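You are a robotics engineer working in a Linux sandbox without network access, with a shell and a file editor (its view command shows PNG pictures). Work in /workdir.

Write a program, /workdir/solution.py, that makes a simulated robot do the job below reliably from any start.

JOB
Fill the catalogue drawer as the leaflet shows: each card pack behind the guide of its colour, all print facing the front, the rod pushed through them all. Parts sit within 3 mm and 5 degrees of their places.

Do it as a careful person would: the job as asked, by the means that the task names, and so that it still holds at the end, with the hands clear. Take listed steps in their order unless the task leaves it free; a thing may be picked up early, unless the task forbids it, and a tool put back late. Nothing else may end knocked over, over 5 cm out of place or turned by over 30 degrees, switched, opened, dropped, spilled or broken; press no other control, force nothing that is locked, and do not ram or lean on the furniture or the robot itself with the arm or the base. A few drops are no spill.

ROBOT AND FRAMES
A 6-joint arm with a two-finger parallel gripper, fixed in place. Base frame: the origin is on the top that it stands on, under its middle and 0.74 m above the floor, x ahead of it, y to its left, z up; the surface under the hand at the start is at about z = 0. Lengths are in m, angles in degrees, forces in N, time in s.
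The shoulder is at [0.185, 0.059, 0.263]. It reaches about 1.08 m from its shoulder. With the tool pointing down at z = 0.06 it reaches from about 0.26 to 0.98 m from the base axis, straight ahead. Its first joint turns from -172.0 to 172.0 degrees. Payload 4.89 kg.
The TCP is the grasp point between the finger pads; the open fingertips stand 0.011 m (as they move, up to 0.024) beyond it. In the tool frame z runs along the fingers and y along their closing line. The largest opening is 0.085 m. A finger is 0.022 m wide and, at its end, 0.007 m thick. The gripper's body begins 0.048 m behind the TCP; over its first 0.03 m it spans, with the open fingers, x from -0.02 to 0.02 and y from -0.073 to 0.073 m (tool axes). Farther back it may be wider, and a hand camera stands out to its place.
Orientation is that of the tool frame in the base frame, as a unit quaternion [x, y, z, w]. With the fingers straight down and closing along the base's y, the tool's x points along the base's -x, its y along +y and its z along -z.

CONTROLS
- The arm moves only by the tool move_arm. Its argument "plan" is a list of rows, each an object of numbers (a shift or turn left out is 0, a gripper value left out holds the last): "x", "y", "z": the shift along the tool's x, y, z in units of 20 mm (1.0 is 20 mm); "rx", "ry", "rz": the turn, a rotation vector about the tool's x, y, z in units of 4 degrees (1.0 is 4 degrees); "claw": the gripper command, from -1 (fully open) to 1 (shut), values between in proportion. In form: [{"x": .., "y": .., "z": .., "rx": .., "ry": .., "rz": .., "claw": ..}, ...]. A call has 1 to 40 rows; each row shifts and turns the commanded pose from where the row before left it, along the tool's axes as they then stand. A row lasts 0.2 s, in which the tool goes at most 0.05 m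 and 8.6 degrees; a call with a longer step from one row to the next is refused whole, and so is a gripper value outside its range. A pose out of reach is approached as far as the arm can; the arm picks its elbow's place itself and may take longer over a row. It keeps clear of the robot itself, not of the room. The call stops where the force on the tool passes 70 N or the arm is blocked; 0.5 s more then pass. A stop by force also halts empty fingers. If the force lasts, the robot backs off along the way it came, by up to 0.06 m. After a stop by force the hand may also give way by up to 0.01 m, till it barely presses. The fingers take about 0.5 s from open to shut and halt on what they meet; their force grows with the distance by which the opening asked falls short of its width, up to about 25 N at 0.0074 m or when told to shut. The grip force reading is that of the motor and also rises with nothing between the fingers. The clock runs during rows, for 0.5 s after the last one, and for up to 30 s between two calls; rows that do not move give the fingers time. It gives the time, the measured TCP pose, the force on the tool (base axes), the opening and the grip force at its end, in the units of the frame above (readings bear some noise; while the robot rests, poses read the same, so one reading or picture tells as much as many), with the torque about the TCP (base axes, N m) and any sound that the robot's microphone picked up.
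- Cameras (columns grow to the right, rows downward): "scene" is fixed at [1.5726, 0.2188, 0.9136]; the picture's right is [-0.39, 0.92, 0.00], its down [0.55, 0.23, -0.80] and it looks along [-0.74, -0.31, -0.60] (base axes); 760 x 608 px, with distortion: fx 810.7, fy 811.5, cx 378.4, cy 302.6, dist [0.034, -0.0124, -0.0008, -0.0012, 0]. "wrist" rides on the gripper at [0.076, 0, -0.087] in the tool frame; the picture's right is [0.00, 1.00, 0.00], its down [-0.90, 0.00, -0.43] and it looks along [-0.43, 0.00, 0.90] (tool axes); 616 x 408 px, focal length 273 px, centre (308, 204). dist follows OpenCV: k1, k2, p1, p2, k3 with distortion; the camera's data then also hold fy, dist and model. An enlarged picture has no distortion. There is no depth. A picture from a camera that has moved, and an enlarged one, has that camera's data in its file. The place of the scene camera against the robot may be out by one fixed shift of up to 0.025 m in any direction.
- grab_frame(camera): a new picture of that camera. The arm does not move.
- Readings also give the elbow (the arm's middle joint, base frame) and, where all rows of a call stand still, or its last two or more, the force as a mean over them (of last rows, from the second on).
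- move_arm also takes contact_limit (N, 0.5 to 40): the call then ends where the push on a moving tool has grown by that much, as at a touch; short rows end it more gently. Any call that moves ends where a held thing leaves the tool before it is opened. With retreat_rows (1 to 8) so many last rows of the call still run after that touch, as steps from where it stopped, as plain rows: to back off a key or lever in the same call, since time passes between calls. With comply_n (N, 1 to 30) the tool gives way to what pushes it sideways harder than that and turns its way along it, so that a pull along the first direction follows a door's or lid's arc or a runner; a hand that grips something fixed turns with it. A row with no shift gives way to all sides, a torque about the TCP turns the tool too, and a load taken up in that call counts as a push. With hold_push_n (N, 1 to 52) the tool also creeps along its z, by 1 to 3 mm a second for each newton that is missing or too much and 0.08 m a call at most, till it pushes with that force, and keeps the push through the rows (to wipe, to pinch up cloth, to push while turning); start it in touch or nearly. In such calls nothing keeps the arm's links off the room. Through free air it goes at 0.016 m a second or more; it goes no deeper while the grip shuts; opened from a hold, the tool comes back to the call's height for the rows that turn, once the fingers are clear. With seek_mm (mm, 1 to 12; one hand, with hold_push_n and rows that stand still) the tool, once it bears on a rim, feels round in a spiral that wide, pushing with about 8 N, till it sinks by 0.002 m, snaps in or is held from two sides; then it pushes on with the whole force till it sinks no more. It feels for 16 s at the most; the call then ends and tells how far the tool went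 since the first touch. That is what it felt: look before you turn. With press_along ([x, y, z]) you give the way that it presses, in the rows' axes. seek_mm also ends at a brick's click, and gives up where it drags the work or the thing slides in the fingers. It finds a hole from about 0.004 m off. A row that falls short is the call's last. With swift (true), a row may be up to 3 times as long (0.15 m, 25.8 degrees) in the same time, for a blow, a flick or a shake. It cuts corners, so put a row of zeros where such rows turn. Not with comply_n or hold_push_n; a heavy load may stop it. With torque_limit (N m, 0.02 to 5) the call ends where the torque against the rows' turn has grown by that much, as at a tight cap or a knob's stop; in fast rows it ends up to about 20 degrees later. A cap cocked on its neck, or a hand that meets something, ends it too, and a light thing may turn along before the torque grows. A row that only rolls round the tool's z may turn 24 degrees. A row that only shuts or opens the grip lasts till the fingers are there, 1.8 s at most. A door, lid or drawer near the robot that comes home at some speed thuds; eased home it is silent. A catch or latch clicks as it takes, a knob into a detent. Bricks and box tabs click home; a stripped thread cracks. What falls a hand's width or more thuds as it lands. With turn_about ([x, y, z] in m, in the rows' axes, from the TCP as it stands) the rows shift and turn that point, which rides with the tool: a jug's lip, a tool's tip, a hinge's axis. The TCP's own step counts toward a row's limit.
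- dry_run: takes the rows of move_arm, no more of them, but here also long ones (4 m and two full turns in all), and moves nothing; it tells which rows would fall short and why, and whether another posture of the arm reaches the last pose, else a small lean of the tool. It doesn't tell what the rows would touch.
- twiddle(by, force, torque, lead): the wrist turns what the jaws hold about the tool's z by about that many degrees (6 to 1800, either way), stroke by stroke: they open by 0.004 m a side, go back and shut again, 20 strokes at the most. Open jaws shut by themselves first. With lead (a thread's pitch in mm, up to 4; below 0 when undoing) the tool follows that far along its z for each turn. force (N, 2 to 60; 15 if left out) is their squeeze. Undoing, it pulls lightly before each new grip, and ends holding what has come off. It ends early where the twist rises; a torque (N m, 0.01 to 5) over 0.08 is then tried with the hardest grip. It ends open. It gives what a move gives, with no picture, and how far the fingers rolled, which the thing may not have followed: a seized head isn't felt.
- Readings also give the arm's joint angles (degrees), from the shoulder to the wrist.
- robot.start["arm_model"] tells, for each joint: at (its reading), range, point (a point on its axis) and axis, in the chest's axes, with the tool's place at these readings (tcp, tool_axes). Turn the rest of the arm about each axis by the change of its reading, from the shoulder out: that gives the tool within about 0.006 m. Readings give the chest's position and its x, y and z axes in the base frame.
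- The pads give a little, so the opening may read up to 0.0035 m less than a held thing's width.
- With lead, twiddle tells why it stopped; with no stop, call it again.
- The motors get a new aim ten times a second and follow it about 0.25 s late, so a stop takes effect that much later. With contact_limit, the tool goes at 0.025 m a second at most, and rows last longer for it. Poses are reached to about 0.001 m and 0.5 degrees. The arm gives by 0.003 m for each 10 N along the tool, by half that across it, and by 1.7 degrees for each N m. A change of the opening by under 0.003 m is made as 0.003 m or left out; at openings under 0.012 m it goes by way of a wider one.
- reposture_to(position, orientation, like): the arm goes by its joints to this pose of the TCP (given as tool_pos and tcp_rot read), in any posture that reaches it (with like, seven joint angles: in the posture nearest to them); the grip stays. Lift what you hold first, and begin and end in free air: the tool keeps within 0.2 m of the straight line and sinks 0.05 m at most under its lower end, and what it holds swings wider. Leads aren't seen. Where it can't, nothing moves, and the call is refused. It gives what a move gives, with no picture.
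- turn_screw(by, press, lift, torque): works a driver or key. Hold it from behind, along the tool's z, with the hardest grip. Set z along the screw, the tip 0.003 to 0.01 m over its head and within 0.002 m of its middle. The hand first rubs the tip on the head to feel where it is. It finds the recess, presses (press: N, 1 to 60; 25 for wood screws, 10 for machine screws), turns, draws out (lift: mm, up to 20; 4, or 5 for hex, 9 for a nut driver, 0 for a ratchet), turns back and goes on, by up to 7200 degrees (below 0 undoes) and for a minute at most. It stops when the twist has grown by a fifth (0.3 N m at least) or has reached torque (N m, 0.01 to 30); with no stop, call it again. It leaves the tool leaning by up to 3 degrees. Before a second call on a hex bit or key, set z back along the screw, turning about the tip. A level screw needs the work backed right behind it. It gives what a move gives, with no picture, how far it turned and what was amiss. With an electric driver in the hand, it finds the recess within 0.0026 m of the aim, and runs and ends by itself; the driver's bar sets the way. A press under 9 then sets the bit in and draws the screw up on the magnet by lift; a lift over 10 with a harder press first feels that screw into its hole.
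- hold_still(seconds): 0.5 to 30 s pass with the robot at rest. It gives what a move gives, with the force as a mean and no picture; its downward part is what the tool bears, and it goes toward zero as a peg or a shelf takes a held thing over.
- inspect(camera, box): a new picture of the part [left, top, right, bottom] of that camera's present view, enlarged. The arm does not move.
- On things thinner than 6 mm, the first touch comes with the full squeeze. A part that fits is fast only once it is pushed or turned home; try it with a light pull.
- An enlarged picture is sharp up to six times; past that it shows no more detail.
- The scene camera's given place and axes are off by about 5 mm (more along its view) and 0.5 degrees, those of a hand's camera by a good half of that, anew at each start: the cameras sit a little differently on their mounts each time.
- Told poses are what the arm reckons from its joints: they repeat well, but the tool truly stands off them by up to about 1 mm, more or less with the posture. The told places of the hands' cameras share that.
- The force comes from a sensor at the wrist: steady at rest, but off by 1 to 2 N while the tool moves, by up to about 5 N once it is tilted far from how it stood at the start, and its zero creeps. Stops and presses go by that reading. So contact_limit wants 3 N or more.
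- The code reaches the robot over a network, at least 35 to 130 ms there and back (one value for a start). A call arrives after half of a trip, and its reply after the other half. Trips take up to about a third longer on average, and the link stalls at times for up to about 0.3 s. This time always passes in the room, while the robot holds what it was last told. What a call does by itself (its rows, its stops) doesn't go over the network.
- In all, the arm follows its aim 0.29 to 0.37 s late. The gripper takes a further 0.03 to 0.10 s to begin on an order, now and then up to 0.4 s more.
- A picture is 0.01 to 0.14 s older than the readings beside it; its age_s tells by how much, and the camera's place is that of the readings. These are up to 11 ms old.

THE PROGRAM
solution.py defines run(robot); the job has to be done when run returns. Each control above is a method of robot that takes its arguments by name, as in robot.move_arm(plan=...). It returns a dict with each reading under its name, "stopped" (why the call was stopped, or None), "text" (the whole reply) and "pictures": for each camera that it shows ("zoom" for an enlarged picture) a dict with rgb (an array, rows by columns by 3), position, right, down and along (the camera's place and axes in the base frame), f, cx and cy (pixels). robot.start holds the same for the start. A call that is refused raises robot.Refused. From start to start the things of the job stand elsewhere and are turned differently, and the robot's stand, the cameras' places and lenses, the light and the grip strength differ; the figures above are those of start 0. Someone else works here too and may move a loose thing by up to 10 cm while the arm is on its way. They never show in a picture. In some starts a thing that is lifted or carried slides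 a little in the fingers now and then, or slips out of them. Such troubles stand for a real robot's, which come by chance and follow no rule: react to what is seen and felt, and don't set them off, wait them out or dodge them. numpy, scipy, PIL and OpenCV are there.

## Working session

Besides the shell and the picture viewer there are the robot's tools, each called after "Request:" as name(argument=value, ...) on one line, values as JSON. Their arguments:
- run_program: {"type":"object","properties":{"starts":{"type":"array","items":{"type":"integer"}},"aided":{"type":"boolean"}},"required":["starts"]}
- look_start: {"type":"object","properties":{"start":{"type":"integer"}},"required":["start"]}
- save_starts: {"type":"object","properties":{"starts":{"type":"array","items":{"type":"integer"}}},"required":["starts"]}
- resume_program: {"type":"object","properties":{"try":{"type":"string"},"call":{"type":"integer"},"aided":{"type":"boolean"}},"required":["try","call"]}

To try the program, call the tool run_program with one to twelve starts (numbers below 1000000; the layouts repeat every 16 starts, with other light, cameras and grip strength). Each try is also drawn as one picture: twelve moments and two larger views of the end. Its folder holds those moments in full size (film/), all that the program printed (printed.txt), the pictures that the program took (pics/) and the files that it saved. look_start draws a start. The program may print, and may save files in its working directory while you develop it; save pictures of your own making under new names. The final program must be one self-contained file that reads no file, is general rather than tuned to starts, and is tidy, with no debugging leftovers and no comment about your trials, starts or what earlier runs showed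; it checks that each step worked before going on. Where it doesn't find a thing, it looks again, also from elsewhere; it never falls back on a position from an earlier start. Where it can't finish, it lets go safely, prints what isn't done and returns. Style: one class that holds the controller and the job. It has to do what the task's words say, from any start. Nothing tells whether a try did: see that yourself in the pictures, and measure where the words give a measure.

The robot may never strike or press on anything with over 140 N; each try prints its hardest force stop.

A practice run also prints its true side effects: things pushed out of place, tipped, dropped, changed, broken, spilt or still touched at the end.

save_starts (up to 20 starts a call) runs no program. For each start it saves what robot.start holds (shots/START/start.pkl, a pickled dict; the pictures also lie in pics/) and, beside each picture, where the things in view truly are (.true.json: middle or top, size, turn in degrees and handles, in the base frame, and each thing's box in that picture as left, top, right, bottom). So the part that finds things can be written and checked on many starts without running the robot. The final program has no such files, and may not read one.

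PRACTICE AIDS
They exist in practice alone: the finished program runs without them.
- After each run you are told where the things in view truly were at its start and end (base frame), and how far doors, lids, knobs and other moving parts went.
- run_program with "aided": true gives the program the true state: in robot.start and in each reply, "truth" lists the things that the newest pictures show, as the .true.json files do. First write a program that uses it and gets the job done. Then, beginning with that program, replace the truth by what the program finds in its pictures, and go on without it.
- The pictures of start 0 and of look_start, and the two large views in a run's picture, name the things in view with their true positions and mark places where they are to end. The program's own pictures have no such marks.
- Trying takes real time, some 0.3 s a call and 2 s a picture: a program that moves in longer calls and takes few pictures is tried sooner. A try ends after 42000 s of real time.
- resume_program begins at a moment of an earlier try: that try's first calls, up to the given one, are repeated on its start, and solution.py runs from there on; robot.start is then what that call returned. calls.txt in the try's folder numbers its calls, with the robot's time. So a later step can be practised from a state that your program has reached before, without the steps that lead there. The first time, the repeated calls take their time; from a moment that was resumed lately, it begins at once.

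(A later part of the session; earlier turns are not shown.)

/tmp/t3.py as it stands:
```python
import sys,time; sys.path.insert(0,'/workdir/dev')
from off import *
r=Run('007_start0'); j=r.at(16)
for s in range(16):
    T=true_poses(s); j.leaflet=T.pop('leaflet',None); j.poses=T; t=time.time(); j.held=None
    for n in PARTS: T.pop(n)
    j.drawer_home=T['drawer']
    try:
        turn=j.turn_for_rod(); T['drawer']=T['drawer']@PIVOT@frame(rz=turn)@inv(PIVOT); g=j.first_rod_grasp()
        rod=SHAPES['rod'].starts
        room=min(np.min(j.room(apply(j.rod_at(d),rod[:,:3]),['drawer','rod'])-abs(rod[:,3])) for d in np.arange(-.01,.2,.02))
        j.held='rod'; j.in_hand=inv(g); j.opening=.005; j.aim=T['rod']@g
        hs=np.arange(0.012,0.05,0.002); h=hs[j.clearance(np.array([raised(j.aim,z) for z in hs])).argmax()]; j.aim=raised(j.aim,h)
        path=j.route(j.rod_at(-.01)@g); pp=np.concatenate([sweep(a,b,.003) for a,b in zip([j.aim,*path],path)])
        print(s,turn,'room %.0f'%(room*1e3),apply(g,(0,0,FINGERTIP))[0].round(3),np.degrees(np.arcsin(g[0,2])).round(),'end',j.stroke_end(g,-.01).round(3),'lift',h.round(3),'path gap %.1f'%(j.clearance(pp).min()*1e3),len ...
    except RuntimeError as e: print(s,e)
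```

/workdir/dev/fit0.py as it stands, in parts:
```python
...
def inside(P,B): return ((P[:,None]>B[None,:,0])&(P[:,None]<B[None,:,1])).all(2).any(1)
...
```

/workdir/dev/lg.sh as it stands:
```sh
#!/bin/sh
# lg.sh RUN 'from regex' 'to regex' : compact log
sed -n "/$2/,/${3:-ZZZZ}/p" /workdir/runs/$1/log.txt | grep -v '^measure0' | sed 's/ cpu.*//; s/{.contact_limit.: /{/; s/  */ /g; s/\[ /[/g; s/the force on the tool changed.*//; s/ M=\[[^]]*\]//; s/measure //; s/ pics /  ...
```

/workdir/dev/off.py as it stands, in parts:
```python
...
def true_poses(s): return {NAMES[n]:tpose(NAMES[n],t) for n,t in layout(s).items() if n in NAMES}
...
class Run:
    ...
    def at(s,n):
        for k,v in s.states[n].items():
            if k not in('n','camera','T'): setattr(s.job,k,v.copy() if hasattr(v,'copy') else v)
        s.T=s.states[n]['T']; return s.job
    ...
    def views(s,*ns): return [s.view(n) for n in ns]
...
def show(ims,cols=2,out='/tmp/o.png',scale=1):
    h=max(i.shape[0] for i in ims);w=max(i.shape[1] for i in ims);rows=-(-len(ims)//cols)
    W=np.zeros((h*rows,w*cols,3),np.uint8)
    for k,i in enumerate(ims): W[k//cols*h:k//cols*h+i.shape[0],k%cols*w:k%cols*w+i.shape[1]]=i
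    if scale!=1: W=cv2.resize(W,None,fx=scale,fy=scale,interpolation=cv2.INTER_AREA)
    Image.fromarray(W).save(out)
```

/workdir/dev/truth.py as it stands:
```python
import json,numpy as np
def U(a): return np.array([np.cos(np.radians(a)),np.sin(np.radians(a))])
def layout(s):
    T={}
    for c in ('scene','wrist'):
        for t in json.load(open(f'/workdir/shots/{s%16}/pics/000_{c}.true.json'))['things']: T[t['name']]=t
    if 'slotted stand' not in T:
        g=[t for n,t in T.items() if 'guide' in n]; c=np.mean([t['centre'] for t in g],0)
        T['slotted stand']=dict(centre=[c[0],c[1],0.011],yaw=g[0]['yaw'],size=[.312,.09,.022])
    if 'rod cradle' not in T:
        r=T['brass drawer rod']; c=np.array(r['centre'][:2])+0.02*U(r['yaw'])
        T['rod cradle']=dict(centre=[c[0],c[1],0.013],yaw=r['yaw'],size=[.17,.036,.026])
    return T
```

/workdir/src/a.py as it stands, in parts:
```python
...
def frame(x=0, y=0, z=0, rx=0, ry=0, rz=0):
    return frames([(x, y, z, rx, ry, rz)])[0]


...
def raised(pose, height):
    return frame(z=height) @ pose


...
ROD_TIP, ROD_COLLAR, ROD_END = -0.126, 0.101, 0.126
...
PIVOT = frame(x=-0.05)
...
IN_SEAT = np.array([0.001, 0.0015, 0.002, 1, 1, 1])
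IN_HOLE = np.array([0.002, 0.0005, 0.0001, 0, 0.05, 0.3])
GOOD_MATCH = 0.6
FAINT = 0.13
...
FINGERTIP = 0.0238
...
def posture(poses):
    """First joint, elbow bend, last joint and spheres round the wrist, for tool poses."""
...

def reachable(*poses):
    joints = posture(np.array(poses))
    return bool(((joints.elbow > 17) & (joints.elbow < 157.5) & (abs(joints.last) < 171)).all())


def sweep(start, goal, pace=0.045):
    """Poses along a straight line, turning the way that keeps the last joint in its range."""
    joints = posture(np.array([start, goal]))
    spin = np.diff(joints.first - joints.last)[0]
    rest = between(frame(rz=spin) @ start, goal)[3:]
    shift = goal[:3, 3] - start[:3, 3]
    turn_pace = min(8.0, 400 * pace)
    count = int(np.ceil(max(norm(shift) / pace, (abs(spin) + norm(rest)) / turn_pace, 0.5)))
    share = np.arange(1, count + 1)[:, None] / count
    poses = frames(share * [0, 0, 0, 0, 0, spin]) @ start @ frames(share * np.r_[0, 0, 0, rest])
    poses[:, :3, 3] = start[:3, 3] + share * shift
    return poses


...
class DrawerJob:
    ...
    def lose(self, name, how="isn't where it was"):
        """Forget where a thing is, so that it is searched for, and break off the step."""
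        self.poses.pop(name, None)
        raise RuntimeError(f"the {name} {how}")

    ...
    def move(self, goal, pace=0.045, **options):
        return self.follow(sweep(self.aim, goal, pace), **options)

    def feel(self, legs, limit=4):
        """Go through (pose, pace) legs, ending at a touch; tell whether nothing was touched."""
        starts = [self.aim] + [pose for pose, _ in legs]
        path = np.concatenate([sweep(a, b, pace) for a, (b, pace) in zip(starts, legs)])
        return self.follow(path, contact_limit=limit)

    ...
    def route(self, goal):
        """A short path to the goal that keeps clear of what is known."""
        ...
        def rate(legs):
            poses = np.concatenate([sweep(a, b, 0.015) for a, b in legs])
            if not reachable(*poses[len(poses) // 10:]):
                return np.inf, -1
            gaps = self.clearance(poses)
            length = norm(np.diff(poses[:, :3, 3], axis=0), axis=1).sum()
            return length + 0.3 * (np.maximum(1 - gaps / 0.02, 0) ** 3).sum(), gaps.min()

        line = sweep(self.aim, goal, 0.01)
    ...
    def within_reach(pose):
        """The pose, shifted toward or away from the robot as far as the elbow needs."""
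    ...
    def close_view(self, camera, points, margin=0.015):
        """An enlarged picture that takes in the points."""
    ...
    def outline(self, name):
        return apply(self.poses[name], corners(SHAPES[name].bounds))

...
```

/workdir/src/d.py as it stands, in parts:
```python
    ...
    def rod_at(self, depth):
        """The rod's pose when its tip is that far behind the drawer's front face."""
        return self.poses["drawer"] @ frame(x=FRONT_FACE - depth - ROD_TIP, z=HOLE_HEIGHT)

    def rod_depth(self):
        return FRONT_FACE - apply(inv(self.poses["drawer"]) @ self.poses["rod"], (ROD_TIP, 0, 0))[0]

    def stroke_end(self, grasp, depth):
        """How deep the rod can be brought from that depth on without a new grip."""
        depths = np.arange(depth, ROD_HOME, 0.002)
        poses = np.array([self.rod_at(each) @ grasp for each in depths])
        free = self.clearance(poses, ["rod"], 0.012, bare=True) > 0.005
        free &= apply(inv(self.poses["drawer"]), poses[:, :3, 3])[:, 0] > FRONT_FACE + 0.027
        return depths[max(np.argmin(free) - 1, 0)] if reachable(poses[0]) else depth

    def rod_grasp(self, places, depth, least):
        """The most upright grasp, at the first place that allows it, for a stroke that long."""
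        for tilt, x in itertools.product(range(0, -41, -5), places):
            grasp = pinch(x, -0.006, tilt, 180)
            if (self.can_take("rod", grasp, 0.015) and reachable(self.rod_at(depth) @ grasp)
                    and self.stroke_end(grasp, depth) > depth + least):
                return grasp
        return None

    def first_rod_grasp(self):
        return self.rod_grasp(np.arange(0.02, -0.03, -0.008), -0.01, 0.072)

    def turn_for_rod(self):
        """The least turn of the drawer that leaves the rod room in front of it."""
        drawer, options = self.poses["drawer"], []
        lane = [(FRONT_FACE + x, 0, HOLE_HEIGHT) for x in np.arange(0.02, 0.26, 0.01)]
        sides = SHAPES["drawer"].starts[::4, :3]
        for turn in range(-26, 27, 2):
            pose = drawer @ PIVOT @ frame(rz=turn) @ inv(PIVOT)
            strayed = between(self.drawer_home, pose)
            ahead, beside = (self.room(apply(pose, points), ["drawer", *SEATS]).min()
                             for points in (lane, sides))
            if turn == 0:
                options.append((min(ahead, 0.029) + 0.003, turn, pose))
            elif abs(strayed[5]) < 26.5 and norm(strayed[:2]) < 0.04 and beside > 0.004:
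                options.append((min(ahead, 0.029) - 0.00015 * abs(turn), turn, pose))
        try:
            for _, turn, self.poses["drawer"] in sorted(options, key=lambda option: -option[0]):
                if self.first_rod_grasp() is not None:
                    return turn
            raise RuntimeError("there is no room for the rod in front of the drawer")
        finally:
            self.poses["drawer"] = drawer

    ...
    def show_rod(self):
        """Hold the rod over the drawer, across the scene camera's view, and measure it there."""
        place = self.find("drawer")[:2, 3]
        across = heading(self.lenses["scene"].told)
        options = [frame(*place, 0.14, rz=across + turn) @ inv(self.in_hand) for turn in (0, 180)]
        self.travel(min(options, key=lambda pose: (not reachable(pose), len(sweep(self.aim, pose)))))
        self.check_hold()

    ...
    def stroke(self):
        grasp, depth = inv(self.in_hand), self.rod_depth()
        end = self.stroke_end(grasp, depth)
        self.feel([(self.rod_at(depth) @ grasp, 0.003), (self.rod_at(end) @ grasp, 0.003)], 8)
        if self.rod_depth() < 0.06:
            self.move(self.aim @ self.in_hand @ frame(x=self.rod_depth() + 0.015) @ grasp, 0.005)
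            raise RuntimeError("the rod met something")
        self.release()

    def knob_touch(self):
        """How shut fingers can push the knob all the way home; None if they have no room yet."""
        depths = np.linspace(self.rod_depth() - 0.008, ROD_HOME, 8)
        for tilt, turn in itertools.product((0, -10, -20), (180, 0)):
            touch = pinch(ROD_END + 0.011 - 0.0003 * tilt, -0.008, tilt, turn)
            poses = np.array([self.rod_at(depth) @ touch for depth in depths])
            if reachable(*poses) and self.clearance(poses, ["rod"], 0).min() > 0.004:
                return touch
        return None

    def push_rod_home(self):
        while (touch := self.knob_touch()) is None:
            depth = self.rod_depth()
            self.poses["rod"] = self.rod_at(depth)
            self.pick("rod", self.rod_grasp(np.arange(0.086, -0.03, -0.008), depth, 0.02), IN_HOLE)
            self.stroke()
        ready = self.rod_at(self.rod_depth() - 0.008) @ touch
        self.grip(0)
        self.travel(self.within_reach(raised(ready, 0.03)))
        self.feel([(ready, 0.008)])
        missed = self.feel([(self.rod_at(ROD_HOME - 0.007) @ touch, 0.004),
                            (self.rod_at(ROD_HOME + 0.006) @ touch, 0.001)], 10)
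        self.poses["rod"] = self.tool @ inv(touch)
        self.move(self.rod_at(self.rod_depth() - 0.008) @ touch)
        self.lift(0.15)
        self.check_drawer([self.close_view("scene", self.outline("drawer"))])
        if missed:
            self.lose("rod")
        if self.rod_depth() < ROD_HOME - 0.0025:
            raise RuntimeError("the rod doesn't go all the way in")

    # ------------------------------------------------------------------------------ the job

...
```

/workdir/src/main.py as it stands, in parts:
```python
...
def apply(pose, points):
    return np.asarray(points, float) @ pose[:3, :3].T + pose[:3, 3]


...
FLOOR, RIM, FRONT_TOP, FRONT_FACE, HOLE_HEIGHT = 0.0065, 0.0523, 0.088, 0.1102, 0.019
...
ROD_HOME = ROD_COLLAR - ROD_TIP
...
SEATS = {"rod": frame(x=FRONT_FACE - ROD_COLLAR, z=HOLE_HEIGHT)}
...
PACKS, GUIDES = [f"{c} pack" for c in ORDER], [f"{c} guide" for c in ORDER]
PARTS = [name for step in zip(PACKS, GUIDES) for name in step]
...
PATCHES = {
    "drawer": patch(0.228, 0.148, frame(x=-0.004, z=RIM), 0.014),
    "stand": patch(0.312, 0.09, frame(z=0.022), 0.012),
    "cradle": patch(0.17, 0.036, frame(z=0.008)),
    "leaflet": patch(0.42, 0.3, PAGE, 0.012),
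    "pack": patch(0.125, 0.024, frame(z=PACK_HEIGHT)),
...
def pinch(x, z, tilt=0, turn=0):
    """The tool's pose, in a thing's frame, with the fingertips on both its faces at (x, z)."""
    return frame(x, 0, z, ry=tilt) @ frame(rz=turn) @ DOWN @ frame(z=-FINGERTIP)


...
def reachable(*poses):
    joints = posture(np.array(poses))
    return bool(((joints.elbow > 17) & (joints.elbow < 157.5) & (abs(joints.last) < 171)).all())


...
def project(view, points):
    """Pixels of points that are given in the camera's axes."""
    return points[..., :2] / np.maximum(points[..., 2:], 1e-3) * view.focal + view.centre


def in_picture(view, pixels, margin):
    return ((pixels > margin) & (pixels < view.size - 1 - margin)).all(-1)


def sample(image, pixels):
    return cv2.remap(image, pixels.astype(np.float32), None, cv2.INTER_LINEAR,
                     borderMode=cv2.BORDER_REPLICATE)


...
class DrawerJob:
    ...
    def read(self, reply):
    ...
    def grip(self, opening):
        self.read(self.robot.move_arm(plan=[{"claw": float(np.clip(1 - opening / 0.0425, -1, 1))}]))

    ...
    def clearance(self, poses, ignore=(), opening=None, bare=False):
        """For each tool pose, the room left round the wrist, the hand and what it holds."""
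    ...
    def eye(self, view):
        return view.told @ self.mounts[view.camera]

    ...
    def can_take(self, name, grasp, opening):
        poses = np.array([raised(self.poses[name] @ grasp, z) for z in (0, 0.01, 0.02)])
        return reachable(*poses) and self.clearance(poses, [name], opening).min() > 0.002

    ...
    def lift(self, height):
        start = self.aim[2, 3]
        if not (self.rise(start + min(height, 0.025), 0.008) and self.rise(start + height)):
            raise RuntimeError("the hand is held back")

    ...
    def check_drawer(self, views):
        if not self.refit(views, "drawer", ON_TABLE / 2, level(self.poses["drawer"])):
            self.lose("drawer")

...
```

```bash
cd /workdir && python3 - <<'E'
d=open('src/d.py').read()
i=d.index("    def stroke_end("); k=d.index("    def turn_for_rod(")
d=d[:i]+'''    def stroke_end(self, grasp, depth):
        """How deep the rod can be brought from that depth on without a new grip."""
        depths = np.arange(depth, ROD_HOME, 0.003)
        poses = np.array([self.rod_at(each) @ grasp for each in depths])
        free = self.clearance(poses, ["rod"], 0.012, bare=True) > 0.005
        free &= apply(inv(self.poses["drawer"]), poses[:, :3, 3])[:, 0] > FRONT_FACE + 0.027
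        return depths[max(np.argmin(free) - 1, 0)] if reachable(poses[0]) else depth

    def rod_grasp(self, depth=-0.01):
        """The grasp that allows the longest stroke from that depth on; None if all are too short."""
        options = [(max(depth + 0.015, 0.04), None)]
        for x, tilt, turn in itertools.product(np.arange(-0.03, 0.09, 0.008), range(0, -31, -5), (180, 0)):
            grasp = pinch(x, -0.006 if depth < 0 else -0.011, tilt, turn)
            if (x < 0.045 or depth > 0) and self.can_take("rod", grasp, 0.015):
                end = self.stroke_end(grasp, depth)
                options.append((min(end, depth + 0.12) + 0.0003 * tilt, grasp))
        return max(options, key=lambda option: option[0])[1]

'''+d[k:]
d=d.replace("self.first_rod_grasp()","self.rod_grasp()").replace("self.rod_grasp(np.arange(0.086, -0.03, -0.008), depth, 0.02)","self.rod_grasp(depth)")
d=d.replace("if self.rod_depth() < 0.06:","if self.rod_depth() < min(end - 0.005, 0.06):")
open('src/d.py','w').write(d)
t=open('/tmp/t3.py').read()
t=t.replace("first_rod_grasp","rod_grasp").replace("for n in PARTS: T.pop(n)","j.seated=PARTS\n    for n in PARTS: T[n]=T['drawer']@SEATS[n]").replace("; g=j.rod_grasp()","; T.update({n:T['drawer']@SEATS[n] for n in PARTS}); g=j.rod_grasp()")
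t=t.replace("        print(s,turn,","        e=j.stroke_end(g,-.01); j.held=None; T['rod']=j.rod_at(e); seq=[]\n        while j.knob_touch() is None:\n            g2=j.rod_grasp(e); e=j.stroke_end(g2,e); T['rod']=j.rod_at(e); seq.append(round(e*1e3))\n        kt=j.knob_touch(); j.held='rod'\n        print(s,turn,'dir',np.sign(g[0,0]),'regrips',seq,'knob',np.degrees(np.arcsin(kt[0,2])).round(),np.sign(kt[0,0]),")
open('/tmp/t3.py','w').write(t)
E
python3 /tmp/t3.py
```

```text
0 0 dir -1.0 regrips [173] knob 0.0 -1.0 room -14 0.01 5.0 end 0.086 lift 0.05 path gap 10.1 23 3.3
1 -6 dir -1.0 regrips [173] knob 0.0 -1.0 room -14 0.01 5.0 end 0.086 lift 0.05 path gap 10.1 15 2.9
2 there is no clear way for the arm
3 16 dir 1.0 regrips [] knob 0.0 -1.0 room -14 0.034 25.0 end 0.056 lift 0.016 path gap 8.2 16 4.7
4 there is no clear way for the arm
5 -10 dir -1.0 regrips [] knob 0.0 -1.0 room -14 0.018 0.0 end 0.116 lift 0.05 path gap 10.0 16 2.7
6 0 dir 1.0 regrips [149, 173] knob 0.0 -1.0 room -14 0.042 20.0 end 0.071 lift 0.028 path gap 6.2 8 4.3
7 -4 dir 1.0 regrips [] knob 0.0 -1.0 room -14 0.042 20.0 end 0.071 lift 0.018 path gap 10.0 12 2.1
8 2 dir -1.0 regrips [] knob 0.0 -1.0 room -14 0.01 5.0 end 0.086 lift 0.05 path gap 10.1 19 2.9
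9 -14 dir -1.0 regrips [] knob 0.0 -1.0 room -14 0.026 5.0 end 0.101 lift 0.046 path gap 10.0 13 2.9
10 0 dir -1.0 regrips [173] knob 0.0 -1.0 room -14 0.002 5.0 end 0.077 lift 0.03 path gap 10.1 19 3.1
11 -6 dir -1.0 regrips [] knob 0.0 -1.0 room -14 0.018 0.0 end 0.116 lift 0.016 path gap -0.9 16 4.5
12 18 dir 1.0 regrips [] knob 0.0 -1.0 room -14 0.034 20.0 end 0.062 lift 0.018 path gap 10.0 30 2.4
13 -12 dir -1.0 regrips [] knob 0.0 -1.0 room -14 0.034 5.0 end 0.11 lift 0.05 path gap 9.8 7 2.1
14 -4 dir -1.0 regrips [] knob 0.0 -1.0 room -14 0.018 0.0 end 0.116 lift 0.05 path gap 10.1 15 2.7
15 -20 dir 1.0 regrips [164] knob 0.0 -1.0 room -14 0.042 15.0 end 0.077 lift 0.038 path gap 10.0 4 2.1
```

```bash
cd /workdir && python3 - <<'E'
a=open('src/a.py').read()
i=a.index("def reachable("); k=a.index("def sweep(")
a=a[:i]+'''def overreach(poses):
    """By how many degrees in all the poses pass the limits of the elbow and the last joint."""
    joints = posture(np.array(poses))
    return np.maximum([17 - joints.elbow, joints.elbow - 157.5, abs(joints.last) - 171], 0).sum()


def reachable(*poses):
    return overreach(poses) == 0


'''+a[k:]
a=a.replace('''            if not reachable(*poses[len(poses) // 10:]):
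                return np.inf, -1
            gaps = self.clearance(poses)
            length = norm(np.diff(poses[:, :3, 3], axis=0), axis=1).sum()
            return length + 0.3 * (np.maximum(1 - gaps / 0.02, 0) ** 3).sum(), gaps.min()
''','''            gaps, excess = self.clearance(poses), overreach(poses[len(poses) // 10:])
            length = norm(np.diff(poses[:, :3, 3], axis=0), axis=1).sum()
            cost = length + excess + 0.3 * (np.maximum(1 - gaps / 0.02, 0) ** 3).sum()
            return (cost + 1, -1) if excess else (cost, gaps.min())
''')
a=a.replace("IN_HOLE = np.array([0.002, 0.0005, 0.0001, 0, 0.05, 0.3])\n","")
open('src/a.py','w').write(a)
d=open('src/d.py').read()
i=d.index("    def stroke_end("); k=d.index("    def turn_for_rod(")
d=d[:i]+'''    def stroke_end(self, grasp, depth):
        """How deep the hand can bring the rod from that depth on, without a new hold."""
        depths = np.r_[np.arange(depth, ROD_HOME, 0.003), ROD_HOME]
        poses = np.array([self.rod_at(each) @ grasp for each in depths])
        free = self.clearance(poses, ["rod"], 0.012, bare=True) > 0.005
        free &= apply(inv(self.poses["drawer"]), poses[:, :3, 3])[:, 0] > FRONT_FACE + 0.027
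        return depths[max(np.cumprod(free).sum() - 1, 0)] if reachable(poses[0]) else depth

    def longest_stroke(self, holds, depth, enough):
        """Of holds given as (x, z, tilt, turn), the one that gets the rod farthest, and how far."""
        ends = [self.stroke_end(pinch(*hold), depth) for hold in holds]
        best = np.argmax(np.minimum(ends, enough) - [0.0003 * abs(hold[2]) for hold in holds])
        return pinch(*holds[best]), ends[best]

    def rod_grasp(self):
        """A grasp that takes the rod from where it lies well into the drawer, or None."""
        holds = itertools.product(np.arange(-0.03, 0.045, 0.008), [-0.006], range(0, -31, -5), (180, 0))
        holds = [hold for hold in holds if self.can_take("rod", pinch(*hold), 0.015)]
        grasp, end = self.longest_stroke(holds, -0.01, 0.11) if holds else (None, 0)
        return grasp if end > 0.04 else None

'''+d[k:]
i=d.index("    def knob_touch("); k=d.index("    # ------------------------------------------------------------------------------ the job")
d=d[:i]+'''    def push_knob(self):
        """Push on the knob with shut fingers, as far as the hand gets in one posture."""
        start = self.rod_depth() - 0.008
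        touch, end = self.longest_stroke([(ROD_END + 0.011 - 0.00035 * tilt, -0.008, tilt, turn)
                                          for tilt in range(0, -41, -10) for turn in (180, 0)], start, 1)
        if end < start + 0.008:
            raise RuntimeError("there is no room for the hand behind the knob")
        self.grip(0)
        self.travel(self.within_reach(raised(self.rod_at(start) @ touch, 0.025)))
        if not self.feel([(self.rod_at(start) @ touch, 0.008)]):
            raise RuntimeError("the fingers don't get behind the knob")
        legs = [(end - 0.007, 0.004), (end + 0.006 * (end == ROD_HOME), 0.001)]
        free = self.feel([(self.rod_at(depth) @ touch, pace) for depth, pace in legs], 10)
        self.poses["rod"] = self.tool @ inv(touch)
        self.move(self.rod_at(self.rod_depth() - 0.008) @ touch)
        self.lift(0.1)
        self.check_drawer([self.close_view("scene", self.outline("drawer"))])
        if free and end == ROD_HOME:
            self.lose("rod")
        if self.rod_depth() < end - 0.0025:
            raise RuntimeError("the rod doesn't go all the way in")

    def push_rod_home(self):
        while self.rod_depth() < ROD_HOME - 0.0025:
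            self.push_knob()

'''+d[k:]
open('src/d.py','w').write(d)
E
cat > /tmp/t3.py <<'E'
import sys,time; sys.path.insert(0,'/workdir/dev')
from off import *
r=Run('014_start25'); j=r.at(20)
for s in range(16):
    T=true_poses(s); j.leaflet=T.pop('leaflet',None); j.poses=T; t=time.time(); j.held=None; j.seated=PARTS
    seat=lambda: T.update({n:T['drawer']@SEATS[n] for n in PARTS})
    seat(); j.drawer_home=T['drawer']; gaps=[]
    def travel(goal):
        path=j.route(goal); pp=np.concatenate([sweep(a,b,.003) for a,b in zip([j.aim,*path],path)]); gaps.append((round(j.clearance(pp).min()*1e3),len(path))); j.aim=goal
    j.travel=travel; j.check_hold=lambda:0
    D=lambda g:(round(apply(g,(0,0,FINGERTIP))[0]*1e3),round(np.degrees(np.arcsin(g[0,2]))),int(np.sign(g[0,0])))
    try:
        turn=j.turn_for_rod(); T['drawer']=T['drawer']@PIVOT@frame(rz=turn)@inv(PIVOT); seat(); g=j.rod_grasp()
        j.held='rod'; j.in_hand=inv(g); j.opening=.005; j.aim=T['rod']@g
        hs=np.arange(0.012,0.05,0.002); h=hs[j.clearance(np.array([raised(j.aim,z) for z in hs])).argmax()]; j.aim=raised(j.aim,h)
        j.show_rod(); travel(j.rod_at(-.01)@g)
        e=j.stroke_end(g,-.01); j.held=None; seq=[round(e*1e3)]; j.aim=raised(j.rod_at(e)@g,.15); j.opening=0
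        while e<ROD_HOME and len(seq)<8:
            T['rod']=j.rod_at(e); e0=e-.008
            k,e=j.longest_stroke([(ROD_END + 0.011 - 0.00035 * tilt, -0.008, tilt, tu) for tilt in range(0, -41, -10) for tu in (180, 0)], e0, 1); seq+=[D(k)[1:],round(e*1e3)]
            travel(j.within_reach(raised(j.rod_at(e0)@k,.025))); j.aim=raised(j.rod_at(e)@k,.1)
        print(s,turn,D(g),seq,'lift',h.round(3),gaps,round(time.time()-t,1))
    except RuntimeError as e: print(s,e,gaps)
E
python3 /tmp/t3.py
```

```text
0 0 (10, 5, -1) [86, (20, 1), 171, (0, -1), 227] lift 0.05 [(26, 18), (10, 17), (17, 26), (15, 25)] 4.1
1 -6 (10, 5, -1) [86, (10, 1), 186, (0, -1), 227] lift 0.05 [(24, 13), (10, 19), (16, 25), (15, 24)] 3.4
2 there is no clear way for the arm [(22, 12)]
3 16 (34, 25, 1) [56, (0, -1), 227] lift 0.016 [(5, 14), (10, 24), (15, 26)] 5.7
4 -6 (2, 5, -1) [77, (10, 1), 186, (0, -1), 227] lift 0.05 [(34, 19), (10, 18), (16, 25), (15, 24)] 3.1
5 -10 (18, 0, -1) [116, (0, -1), 227] lift 0.05 [(20, 18), (10, 19), (15, 4)] 6.2
6 0 (42, 20, 1) [71, (20, 1), 171, (0, -1), 227] lift 0.028 [(17, 12), (7, 18), (13, 4), (15, 25)] 7.5
7 -4 (42, 20, 1) [71, (0, -1), 227] lift 0.018 [(11, 12), (10, 14), (15, 25)] 2.8
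8 2 (10, 5, -1) [86, (0, -1), 227] lift 0.05 [(23, 18), (10, 17), (15, 5)] 3.3
9 -14 (26, 5, -1) [101, (0, -1), 227] lift 0.046 [(21, 14), (10, 23), (15, 4)] 3.9
10 0 (2, 5, -1) [77, (10, 1), 186, (0, -1), 227] lift 0.03 [(19, 18), (10, 18), (16, 25), (15, 24)] 3.4
11 -6 (18, 0, -1) [116, (0, -1), 227] lift 0.016 [(7, 18), (10, 18), (15, 4)] 4.0
12 18 (34, 20, 1) [62, (0, -1), 227] lift 0.018 [(12, 13), (10, 16), (15, 25)] 2.9
13 -12 (34, 5, -1) [110, (0, -1), 227] lift 0.05 [(22, 14), (10, 18), (15, 4)] 3.9
14 -4 (18, 0, -1) [116, (0, -1), 227] lift 0.05 [(25, 13), (10, 24), (15, 4)] 4.2
15 -20 (42, 15, 1) [77, (20, 1), 171, (0, -1), 227] lift 0.038 [(17, 11), (3, 21), (18, 4), (15, 25)] 7.8
```

```bash
cd /workdir && grep -E "^(ink|facing) \w+ guide" runs/020_*/log.txt | cut -d: -f2- | sed 's/ERR.*yaw//' | paste - - | cut -c1-130; grep -E "^ink \w+ pack" runs/020_*/log.txt | cut -d: -f2- | sed 's/ink //; s/ pack//; s/nan, //g; s/, nan//g; s/[][]//g' | tr '\n' ';'; echo; dev/lg.sh 020_start21 'locate_pack ..pink' | grep -v " #" | head -20; grep -nE "^!|measure drawer.*moved \[ *-?[0-9]{2,}|search drawer|turn_drawer" runs/020_start18/log.txt | cut -c1-170
```

```text
ink white guide [[nan, 0.01], [nan, nan]]	facing white guide  0.1 tilt 0
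ink pink guide [[nan, 0.01], [0.16, nan]]	facing pink guide  0.1 tilt 0
ink white guide [[0.18, nan], [nan, 0.01]]	facing white guide  0.0 tilt 0
ink pink guide [[0.05, nan], [nan, 0.01]]	facing pink guide  0.2 tilt 0
ink white guide [[nan, 0.02], [0.2, nan]]	facing white guide  -0.3 tilt 0
ink pink guide [[nan, nan], [0.04, nan]]	facing pink guide  179.8 tilt 0
ink white guide [[nan, 0.01], [0.3, nan]]	facing white guide  -0.1 tilt 0
ink pink guide [[nan, 0.01], [0.1, nan]]	facing pink guide  0.1 tilt 0
ink white guide [[nan, 0.01], [nan, nan]]	facing white guide  -0.2 tilt 0
ink pink guide [[nan, 0.01], [0.12, nan]]	facing pink guide  -0.1 tilt 0
ink white guide [[nan, 0.01], [0.35, nan]]	facing white guide  0.1 tilt 0
ink pink guide [[nan, 0.02], [0.11, nan]]	facing pink guide  0.0 tilt 0
orange 0.61, 0.01;white 0.48, 0.01;blue 0.51, 0.02;yellow 0.01, 0.31;pink 0.02, 0.57;green 0.02, 0.5;orange 0.02, 0.45;white 0.31, 0.02;blue 0.42, 0.01;yellow 0.02, 0.25;pink 0.51, 0.01;green 0.4, 0.02;orange 0.43, 0.02;white 0.33, 0.03;blue 0.39, 0.03;yellow 0.24, 0.03;pink 0.01, 0.46;green 0.03, 0.41;green 0.42, 0.03;orange 0.02, 0.53;white 0.01, 0.36;blue 0.45, 0.02;yellow 0.01, 0.29;pink 0.01, 0.55;green 0.02, 0.45;orange 0.58, 0.01;white 0.35, 0.01;blue 0.01, 0.46;yellow 0.27, 0.01;pink 0.0, 0.51;green 0.42, 0.02;orange 0.54, 0.01;white 0.01, 0.52;blue 0.51, 0.03;yellow 0.34, 0.02;
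> locate_pack ['pink pack'] (after call 208)
pink pack [210, 212] match 0.55 moved [8.71 14.8 -0.33 -0.01 0.01 -0.68] ERR [-570.3 -186.8 -0.8] yaw -165.0 tilt 0
pink pack [210, 212] match 0.46 moved [-8.88 15.09 -0.36 0.05 -0.01 -0.67] ERR [-552.7 -187.5 -0.9] yaw -165.0 tilt 0
! locate_pack: RuntimeError("the pink pack isn't where it was")
! file_part: RuntimeError("the pink pack isn't where it was")
> file_part ['pink pack'] (after call 213)
> locate_pack ['pink pack'] (after call 213)
> survey [] (after call 213)
search leaflet score 0.40 at [256.84 -776.45 0. ] ERR [-241.3 -190. 0. ] yaw -47.1 tilt 0
search drawer score 0.83 at [489.36 -331.31 0. ] ERR [3.4 -1.3 0. ] yaw 3.2 tilt 0
search stand score 0.98 at [190.71 -348.02 0. ] ERR [8.7 3. -0. ] yaw 2.7 tilt 0
search cradle score 0.99 at [352.82 -127.64 0. ] ERR [2.8 -1.6 0. ] yaw -180.0 tilt 0
search pink pack score 0.37 at [781.06 -129.01 0. ] ERR [-46.9 18. -0.5] yaw 20.5 tilt 0
search green pack score 0.99 at [752.17 -358.09 0. ] ERR [0.2 0.9 -0.5] yaw 178.7 tilt 0
> locate_drawer [] (after call 224)
drawer [226, 228] match 0.83 moved [3.34 -1.65 0.42 -0.04 0.15 -3.13] ERR [-0. 0.4 0.4] yaw 0.1 tilt 0
! locate_pack: RuntimeError("the pink pack isn't to be seen")
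! file_part: RuntimeError("the pink pack isn't to be seen")
> file_part ['pink pack'] (after call 229)
> locate_pack ['pink pack'] (after call 229)
9:search drawer score 0.98 at [ 465.31 -297.62    0.  ] ERR [ 3.3 -0.6 -0. ] yaw -173.8 tilt 0 cpu 0.2
14:measure drawer pics [13, 15, 17, 19] match 0.49 moved [-15.28   2.4   -0.02  -0.07   0.02  -6.06] ERR [-12.    1.2  -0. ] yaw -179.8 tilt 0 cpu 1.1
16:measure drawer pics [13, 15, 17, 19] match 0.49 moved [-15.29   2.39  -0.02  -0.07   0.01  -6.05] ERR [-12.1   1.2  -0. ] yaw -179.8 tilt 0 cpu 1.0
456:! file_part: RuntimeError('the green pack slipped out of the fingers')
468:search drawer score 0.77 at [ 437.89 -288.48    0.  ] ERR [-23.1   8.5  -0. ] yaw -174.4 tilt 0 cpu 0.2
476:measure drawer pics [278, 280] match 0.67 moved [-31.63   8.88   0.22  -0.    -0.01  -5.39] ERR [0.8 0.3 0.2] yaw 0.2 tilt 0 cpu 0.3
477:measure drawer pics [278, 280] match 0.66 moved [-31.68   8.6    0.02  -0.19   0.08  -5.44] ERR [0.7 0.4 0. ] yaw 0.2 tilt 0 cpu 0.4
576:> turn_drawer [-18] (after call 338)
606:! start_rod: RuntimeError('the arm was stopped on its way')
614:! show_rod: RuntimeError("the drawer isn't where it was")
615:! start_rod: RuntimeError("the drawer isn't where it was")
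626:search drawer score 0.81 at [ 571.28 -253.93    0.  ] ERR [-27.7   1.1   0. ] yaw 2.8 tilt 0 cpu 0.2
632:! locate_drawer: RuntimeError('the rod slipped out of the fingers')
633:! show_rod: RuntimeError('the rod slipped out of the fingers')
634:! start_rod: RuntimeError('the rod slipped out of the fingers')
```

```bash
cd /workdir && sed -n '576,590p;603,631p' runs/020_start18/log.txt | grep -v measure0 | sed 's/  */ /g' | cut -c1-150; sed -n '449,455p' runs/020_start18/log.txt | sed 's/  */ /g' | cut -c1-260
cat > /tmp/t5.py <<'E'
import sys,time; sys.path.insert(0,'/workdir/dev')
from off import *
r=Run('020_start21'); ns=sorted(r.states); j=r.at(ns[11]); vs=r.views(*ns[:5]); print(j.grey)
for n in PACKS:
    o=[]
    for v in vs:
        p=project(v,apply(inv(j.eye(v))@r.true[n],PATCHES['pack'].inside[4:17:3]))
        if in_picture(v,p,0).all(): o.append(np.median(cv2.cvtColor(sample(v.rgb,p[None])/j.grey[v.camera],cv2.COLOR_RGB2HSV)[0],0).round(2))
    print(n,*o)
ims=[cv2.resize(v.raw,(462,306)) for v in vs[1:3]+vs[4:]]
r=Run('020_start18'); ns=[n for n in sorted(r.states) if r.states[n]['camera']=='scene'][-3:]; print(ns)
show(ims+[cv2.resize(v.raw,(462,370)) for v in r.views(*ns)],3)
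E
python3 /tmp/t5.py
```

```text
> turn_drawer [-18] (after call 338)
 #339 t=572 move 1 p=[ 477.9 -338.1 217.8] w=0.0 F=[-0.3, 0.2, -0.4] M=[-0.04, -0.04, 0.01] 
 #340 t=577 move 23 p=[ 353.7 -384.6 144.9] w=0.0 F=[-0.2, 0.5, -0.1] M=[-0.08, -0.04, 0.03] 
 #341 t=580 move 8 {'contact_limit': 4} p=[ 353.6 -384.8 94.3] w=0.0 F=[-0.1, 0.2, 0.2] M=[-0.05, -0.03, 0.03] 
 #342 t=585 move 19 {'contact_limit': 25} p=[ 337.1 -327.3 96.1] w=0.0 F=[-2.3, -8.0, 0.7] M=[-0.1, -0.08, 0.03] 
 #343 t=586 move 2 p=[ 335. -331. 94.] w=0.0 F=[0.0, 0.6, -0.5] M=[-0.09, -0.01, 0.02] 
 #344 t=588 move 5 p=[ 335. -331.1 119.6] w=0.0 F=[-0.2, 0.2, -0.6] M=[-0.05, -0.05, -0.01] 
 #345 t=589 move 5 p=[ 335.3 -331.1 184.4] w=0.0 F=[-0.4, 0.3, -0.3] M=[-0.06, -0.08, 0.01] 
> locate_drawer [] (after call 345)
 #346 t=596 move 29 p=[ 405.4 -316.2 217.3] w=0.0 F=[-0.6, 0.2, 0.0] M=[-0.04, -0.1, 0.01] 
 #348 t=602 move 24 p=[ 532. -248.3 217.2] w=0.0 F=[-0.5, 0.3, -0.3] M=[-0.07, -0.1, 0.01] 
measure drawer pics [347, 349] match 0.80 moved [ 9.89 -8.49 0.28 -0. -0.01 5.89] ERR [0.4 0.1 0.3] yaw 0.1 tilt 0 cpu 0.2
> pick ['rod'] (after call 349)
 #350 t=603 move 1 p=[ 532. -248.3 217.2] w=14.7 F=[-0.5, 0.2, -0.4] M=[-0.06, -0.1, 0.0] 
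measure rod pics [358, 359] match 0.90 moved [ 3.95 0.09 0.42 -0. -0.15 0.27] ERR [ 1.8 -1.9 1.3] yaw -0.0 tilt 15 cpu 0.1
HOLD rod tool in part [ 13.16 0. -17.43 -0. 0.14 0.26] vs seat [-10.62 0.26 121.37 0.15 0.1 140.92]
 #361 t=624 move 23 p=[ 219.7 -230.4 48. ] w=4.5 F=[-0.9, -0.2, -1.0] M=[-0.01, -0.2, 0.01] 
! start_rod: RuntimeError('the arm was stopped on its way')
 #362 t=627 move 11 p=[ 219.5 -230.8 229.7] w=4.8 F=[0.2, 0.1, -1.2] M=[-0.1, -0.08, 0.01] 
> start_rod [] (after call 362)
> show_rod [] (after call 362)
 #363 t=631 move 19 p=[ 449.5 -260.2 156.6] w=4.8 F=[-5.4, -1.9, -0.3] M=[-0.37, 0.44, -0.45] 
measure drawer pics [364, 366] match 0.14 moved [-0.29 3.64 0.01 -0. 0. -0.45] ERR [-140.8 -18.6 0. ] yaw -29.4 tilt 0 cpu 0.2
measure drawer pics [364, 366] match 0.20 moved [ 4.03 -8.9 0.04 -0.02 0.03 6.97] ERR [-141.6 -5.4 0. ] yaw -22.0 tilt 0 cpu 0.2
! show_rod: RuntimeError("the drawer isn't where it was")
! start_rod: RuntimeError("the drawer isn't where it was")
 #367 t=634 move 5 p=[ 450.6 -258.8 229.7] w=4.8 F=[0.0, 0.1, -0.9] M=[0.01, -0.01, 0.0] 
> start_rod [] (after call 367)
> show_rod [] (after call 367)
> survey [] (after call 367)
 #368 t=635 move 4 p=[ 450.8 -259.4 329.3] w=4.8 F=[-0.3, 0.4, -1.2] M=[-0.04, -0.03, 0.0] 
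 #369 t=638 move 11 p=[ 200.1 -390.1 329.2] w=4.8 F=[-0.5, 0.5, -1.1] M=[-0.09, -0.05, 0.01] 
 #371 t=642 move 16 p=[ 696.2 -387.2 329.6] w=4.8 F=[-0.4, 0.1, -0.6] M=[-0.07, -0.07, 0.02] 
 #373 t=647 move 22 p=[ 707. -177.9 329.7] w=4.8 F=[-0.1, 0.1, -0.8] M=[0.01, -0.04, 0.01] 
 #375 t=650 move 14 p=[ 271.4 -186.9 329.3] w=4.8 F=[-0.2, 0.6, -1.2] M=[-0.06, -0.02, 0.01] 
search leaflet score 0.42 at [ 635.57 -533.35 0. ] ERR [ 28.3 -14.3 0. ] yaw 35.6 tilt 0 cpu 0.5
search drawer score 0.81 at [ 571.28 -253.93 0. ] ERR [-27.7 1.1 0. ] yaw 2.8 tilt 0 cpu 0.2
search stand score 0.98 at [ 167.63 -302.25 0. ] ERR [ 7.6 -3.2 0. ] yaw -179.5 tilt 0 cpu 0.2
search cradle score 0.99 at [308.3 -53.4 0. ] ERR [-1.7 -0.4 0. ] yaw 179.5 tilt 0 cpu 0.3
> locate_drawer [] (after call 377)
 #378 t=654 move 9 p=[ 523.6 -215.7 218.1] w=4.8 F=[-0.5, 0.6, 1.6] M=[-0.28, -0.04, 0.01] 
 #380 t=657 move 24 p=[ 576.6 -253.9 217.7] w=0.0 F=[-0.6, 0.1, -0.5] M=[-0.03, -0.1, 0.02] stopped in row 12: the held thing left the tool; the comma
 #259 t=437 move 1 p=[ 762.4 -251.8 180.9] w=33.9 F=[-0.5, 0.0, -0.1] M=[-0.02, -0.09, 0.02] 
 #260 t=439 move 5 p=[ 642.6 -287.1 126.5] w=33.9 F=[0.1, 0.4, -0.1] M=[-0.05, 0.0, 0.02] 
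measure0 green pack pics [261] match 0.97 moved [-0.08 0.35 0.12 -0. 0.01 0.24] ERR [-0.1 -0.4 -0.4] yaw 0.5 tilt 0 cpu 0.0
measure green pack pics [261] match 0.97 moved [-0.08 0.35 0.12 -0. 0.01 0.24] ERR [-0.1 -0.4 -0.4] yaw 0.5 tilt 0 cpu 0.1
 #262 t=442 move 8 {'contact_limit': 4} p=[ 643.4 -288. 86.9] w=33.9 F=[-0.5, 0.1, 0.0] M=[-0.03, -0.08, 0.03] 
 #263 t=443 move 1 p=[ 643.4 -288. 87. ] w=24.0 F=[-0.2, 0.3, -0.1] M=[-0.09, -0.18, 0.03] 
 #264 t=444 move 5 p=[ 643. -288. 111.5] w=0.0 F=[0.0, 0.1, -0.2] M=[-0.02, 0.0, 0.0] stopped in row 5: the held thing left the tool; the commanded pose is now the measured one 
{'wrist': array([148.37, 138.99, 136.25], dtype=float32), 'scene': array([135.81, 131.02, 130.93], dtype=float32)}
orange pack [36.67  0.45  1.71] [32.51  0.5   1.71] [32.71  0.48  1.65] [31.27  0.51  1.86]
white pack [193.43   0.08   1.87] [185.46   0.07   1.85] [193.62   0.08   1.87] [162.34   0.03   1.75] [148.52   0.02   1.9 ]
blue pack [212.78   0.27   0.75] [213.2    0.34   1.73] [212.55   0.32   1.63] [219.96   0.07   0.37] [213.53   0.33   1.76]
yellow pack [65.2   0.41  1.78] [62.03  0.4   1.73] [64.26  0.43  1.76] [209.26   0.07   0.39] [55.6   0.44  1.81]
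pink pack [323.47   0.1    1.71] [314.97   0.09   1.71] [341.38   0.2    1.87]
green pack [129.78   0.26   1.57] [128.91   0.26   1.56] [124.94   0.25   1.61] [127.82   0.24   1.48] [127.81   0.25   1.56]
[358, 364, 377]
```

View /tmp/o.png

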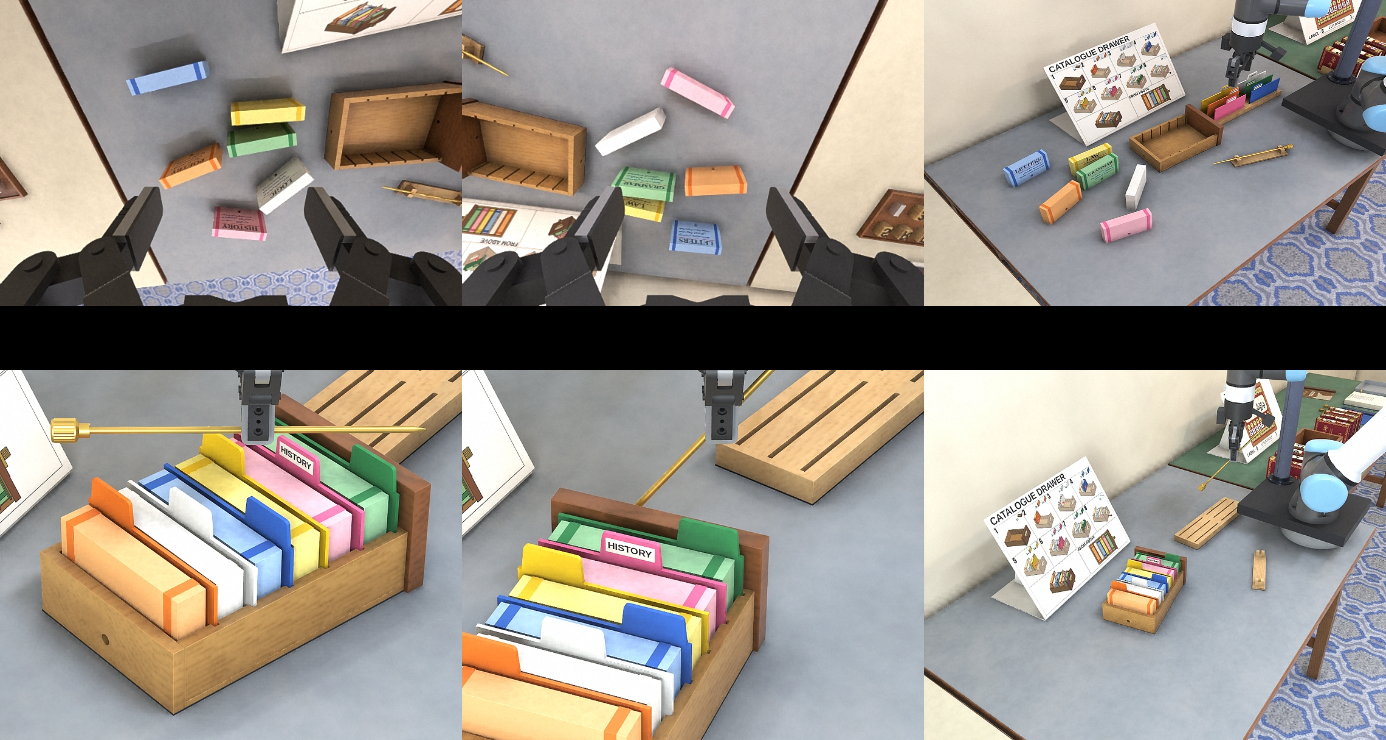

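Request:
save_starts(starts=[100,101,102,103,104,105,106,107,108,109,110,111,112,113,114,115,116,117,118,119])

```text
shots/100: start.pkl, pics/000_scene.true.json, pics/000_wrist.true.json
shots/101: start.pkl, pics/000_scene.true.json, pics/000_wrist.true.json
shots/102: start.pkl, pics/000_scene.true.json, pics/000_wrist.true.json
shots/103: start.pkl, pics/000_scene.true.json, pics/000_wrist.true.json
shots/104: start.pkl, pics/000_scene.true.json, pics/000_wrist.true.json
shots/105: start.pkl, pics/000_scene.true.json, pics/000_wrist.true.json
shots/106: start.pkl, pics/000_scene.true.json, pics/000_wrist.true.json
shots/107: start.pkl, pics/000_scene.true.json, pics/000_wrist.true.json
shots/108: start.pkl, pics/000_scene.true.json, pics/000_wrist.true.json
shots/109: start.pkl, pics/000_scene.true.json, pics/000_wrist.true.json
shots/110: start.pkl, pics/000_scene.true.json, pics/000_wrist.true.json
shots/111: start.pkl, pics/000_scene.true.json, pics/000_wrist.true.json
shots/112: start.pkl, pics/000_scene.true.json, pics/000_wrist.true.json
shots/113: start.pkl, pics/000_scene.true.json, pics/000_wrist.true.json
shots/114: start.pkl, pics/000_scene.true.json, pics/000_wrist.true.json
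shots/115: start.pkl, pics/000_scene.true.json, pics/000_wrist.true.json
shots/116: start.pkl, pics/000_scene.true.json, pics/000_wrist.true.json
shots/117: start.pkl, pics/000_scene.true.json, pics/000_wrist.true.json
shots/118: start.pkl, pics/000_scene.true.json, pics/000_wrist.true.json
shots/119: start.pkl, pics/000_scene.true.json, pics/000_wrist.true.json
```

Request:
save_starts(starts=[120,121,122,123,124,125,126,127,128,129,130,131,132,133,134,135,136,137,138,139])

```text
shots/120: start.pkl, pics/000_scene.true.json, pics/000_wrist.true.json
shots/121: start.pkl, pics/000_scene.true.json, pics/000_wrist.true.json
shots/122: start.pkl, pics/000_scene.true.json, pics/000_wrist.true.json
shots/123: start.pkl, pics/000_scene.true.json, pics/000_wrist.true.json
shots/124: start.pkl, pics/000_scene.true.json, pics/000_wrist.true.json
shots/125: start.pkl, pics/000_scene.true.json, pics/000_wrist.true.json
shots/126: start.pkl, pics/000_scene.true.json, pics/000_wrist.true.json
shots/127: start.pkl, pics/000_scene.true.json, pics/000_wrist.true.json
shots/128: start.pkl, pics/000_scene.true.json, pics/000_wrist.true.json
shots/129: start.pkl, pics/000_scene.true.json, pics/000_wrist.true.json
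shots/130: start.pkl, pics/000_scene.true.json, pics/000_wrist.true.json
shots/131: start.pkl, pics/000_scene.true.json, pics/000_wrist.true.json
shots/132: start.pkl, pics/000_scene.true.json, pics/000_wrist.true.json
shots/133: start.pkl, pics/000_scene.true.json, pics/000_wrist.true.json
shots/134: start.pkl, pics/000_scene.true.json, pics/000_wrist.true.json
shots/135: start.pkl, pics/000_scene.true.json, pics/000_wrist.true.json
shots/136: start.pkl, pics/000_scene.true.json, pics/000_wrist.true.json
shots/137: start.pkl, pics/000_scene.true.json, pics/000_wrist.true.json
shots/138: start.pkl, pics/000_scene.true.json, pics/000_wrist.true.json
shots/139: start.pkl, pics/000_scene.true.json, pics/000_wrist.true.json
```

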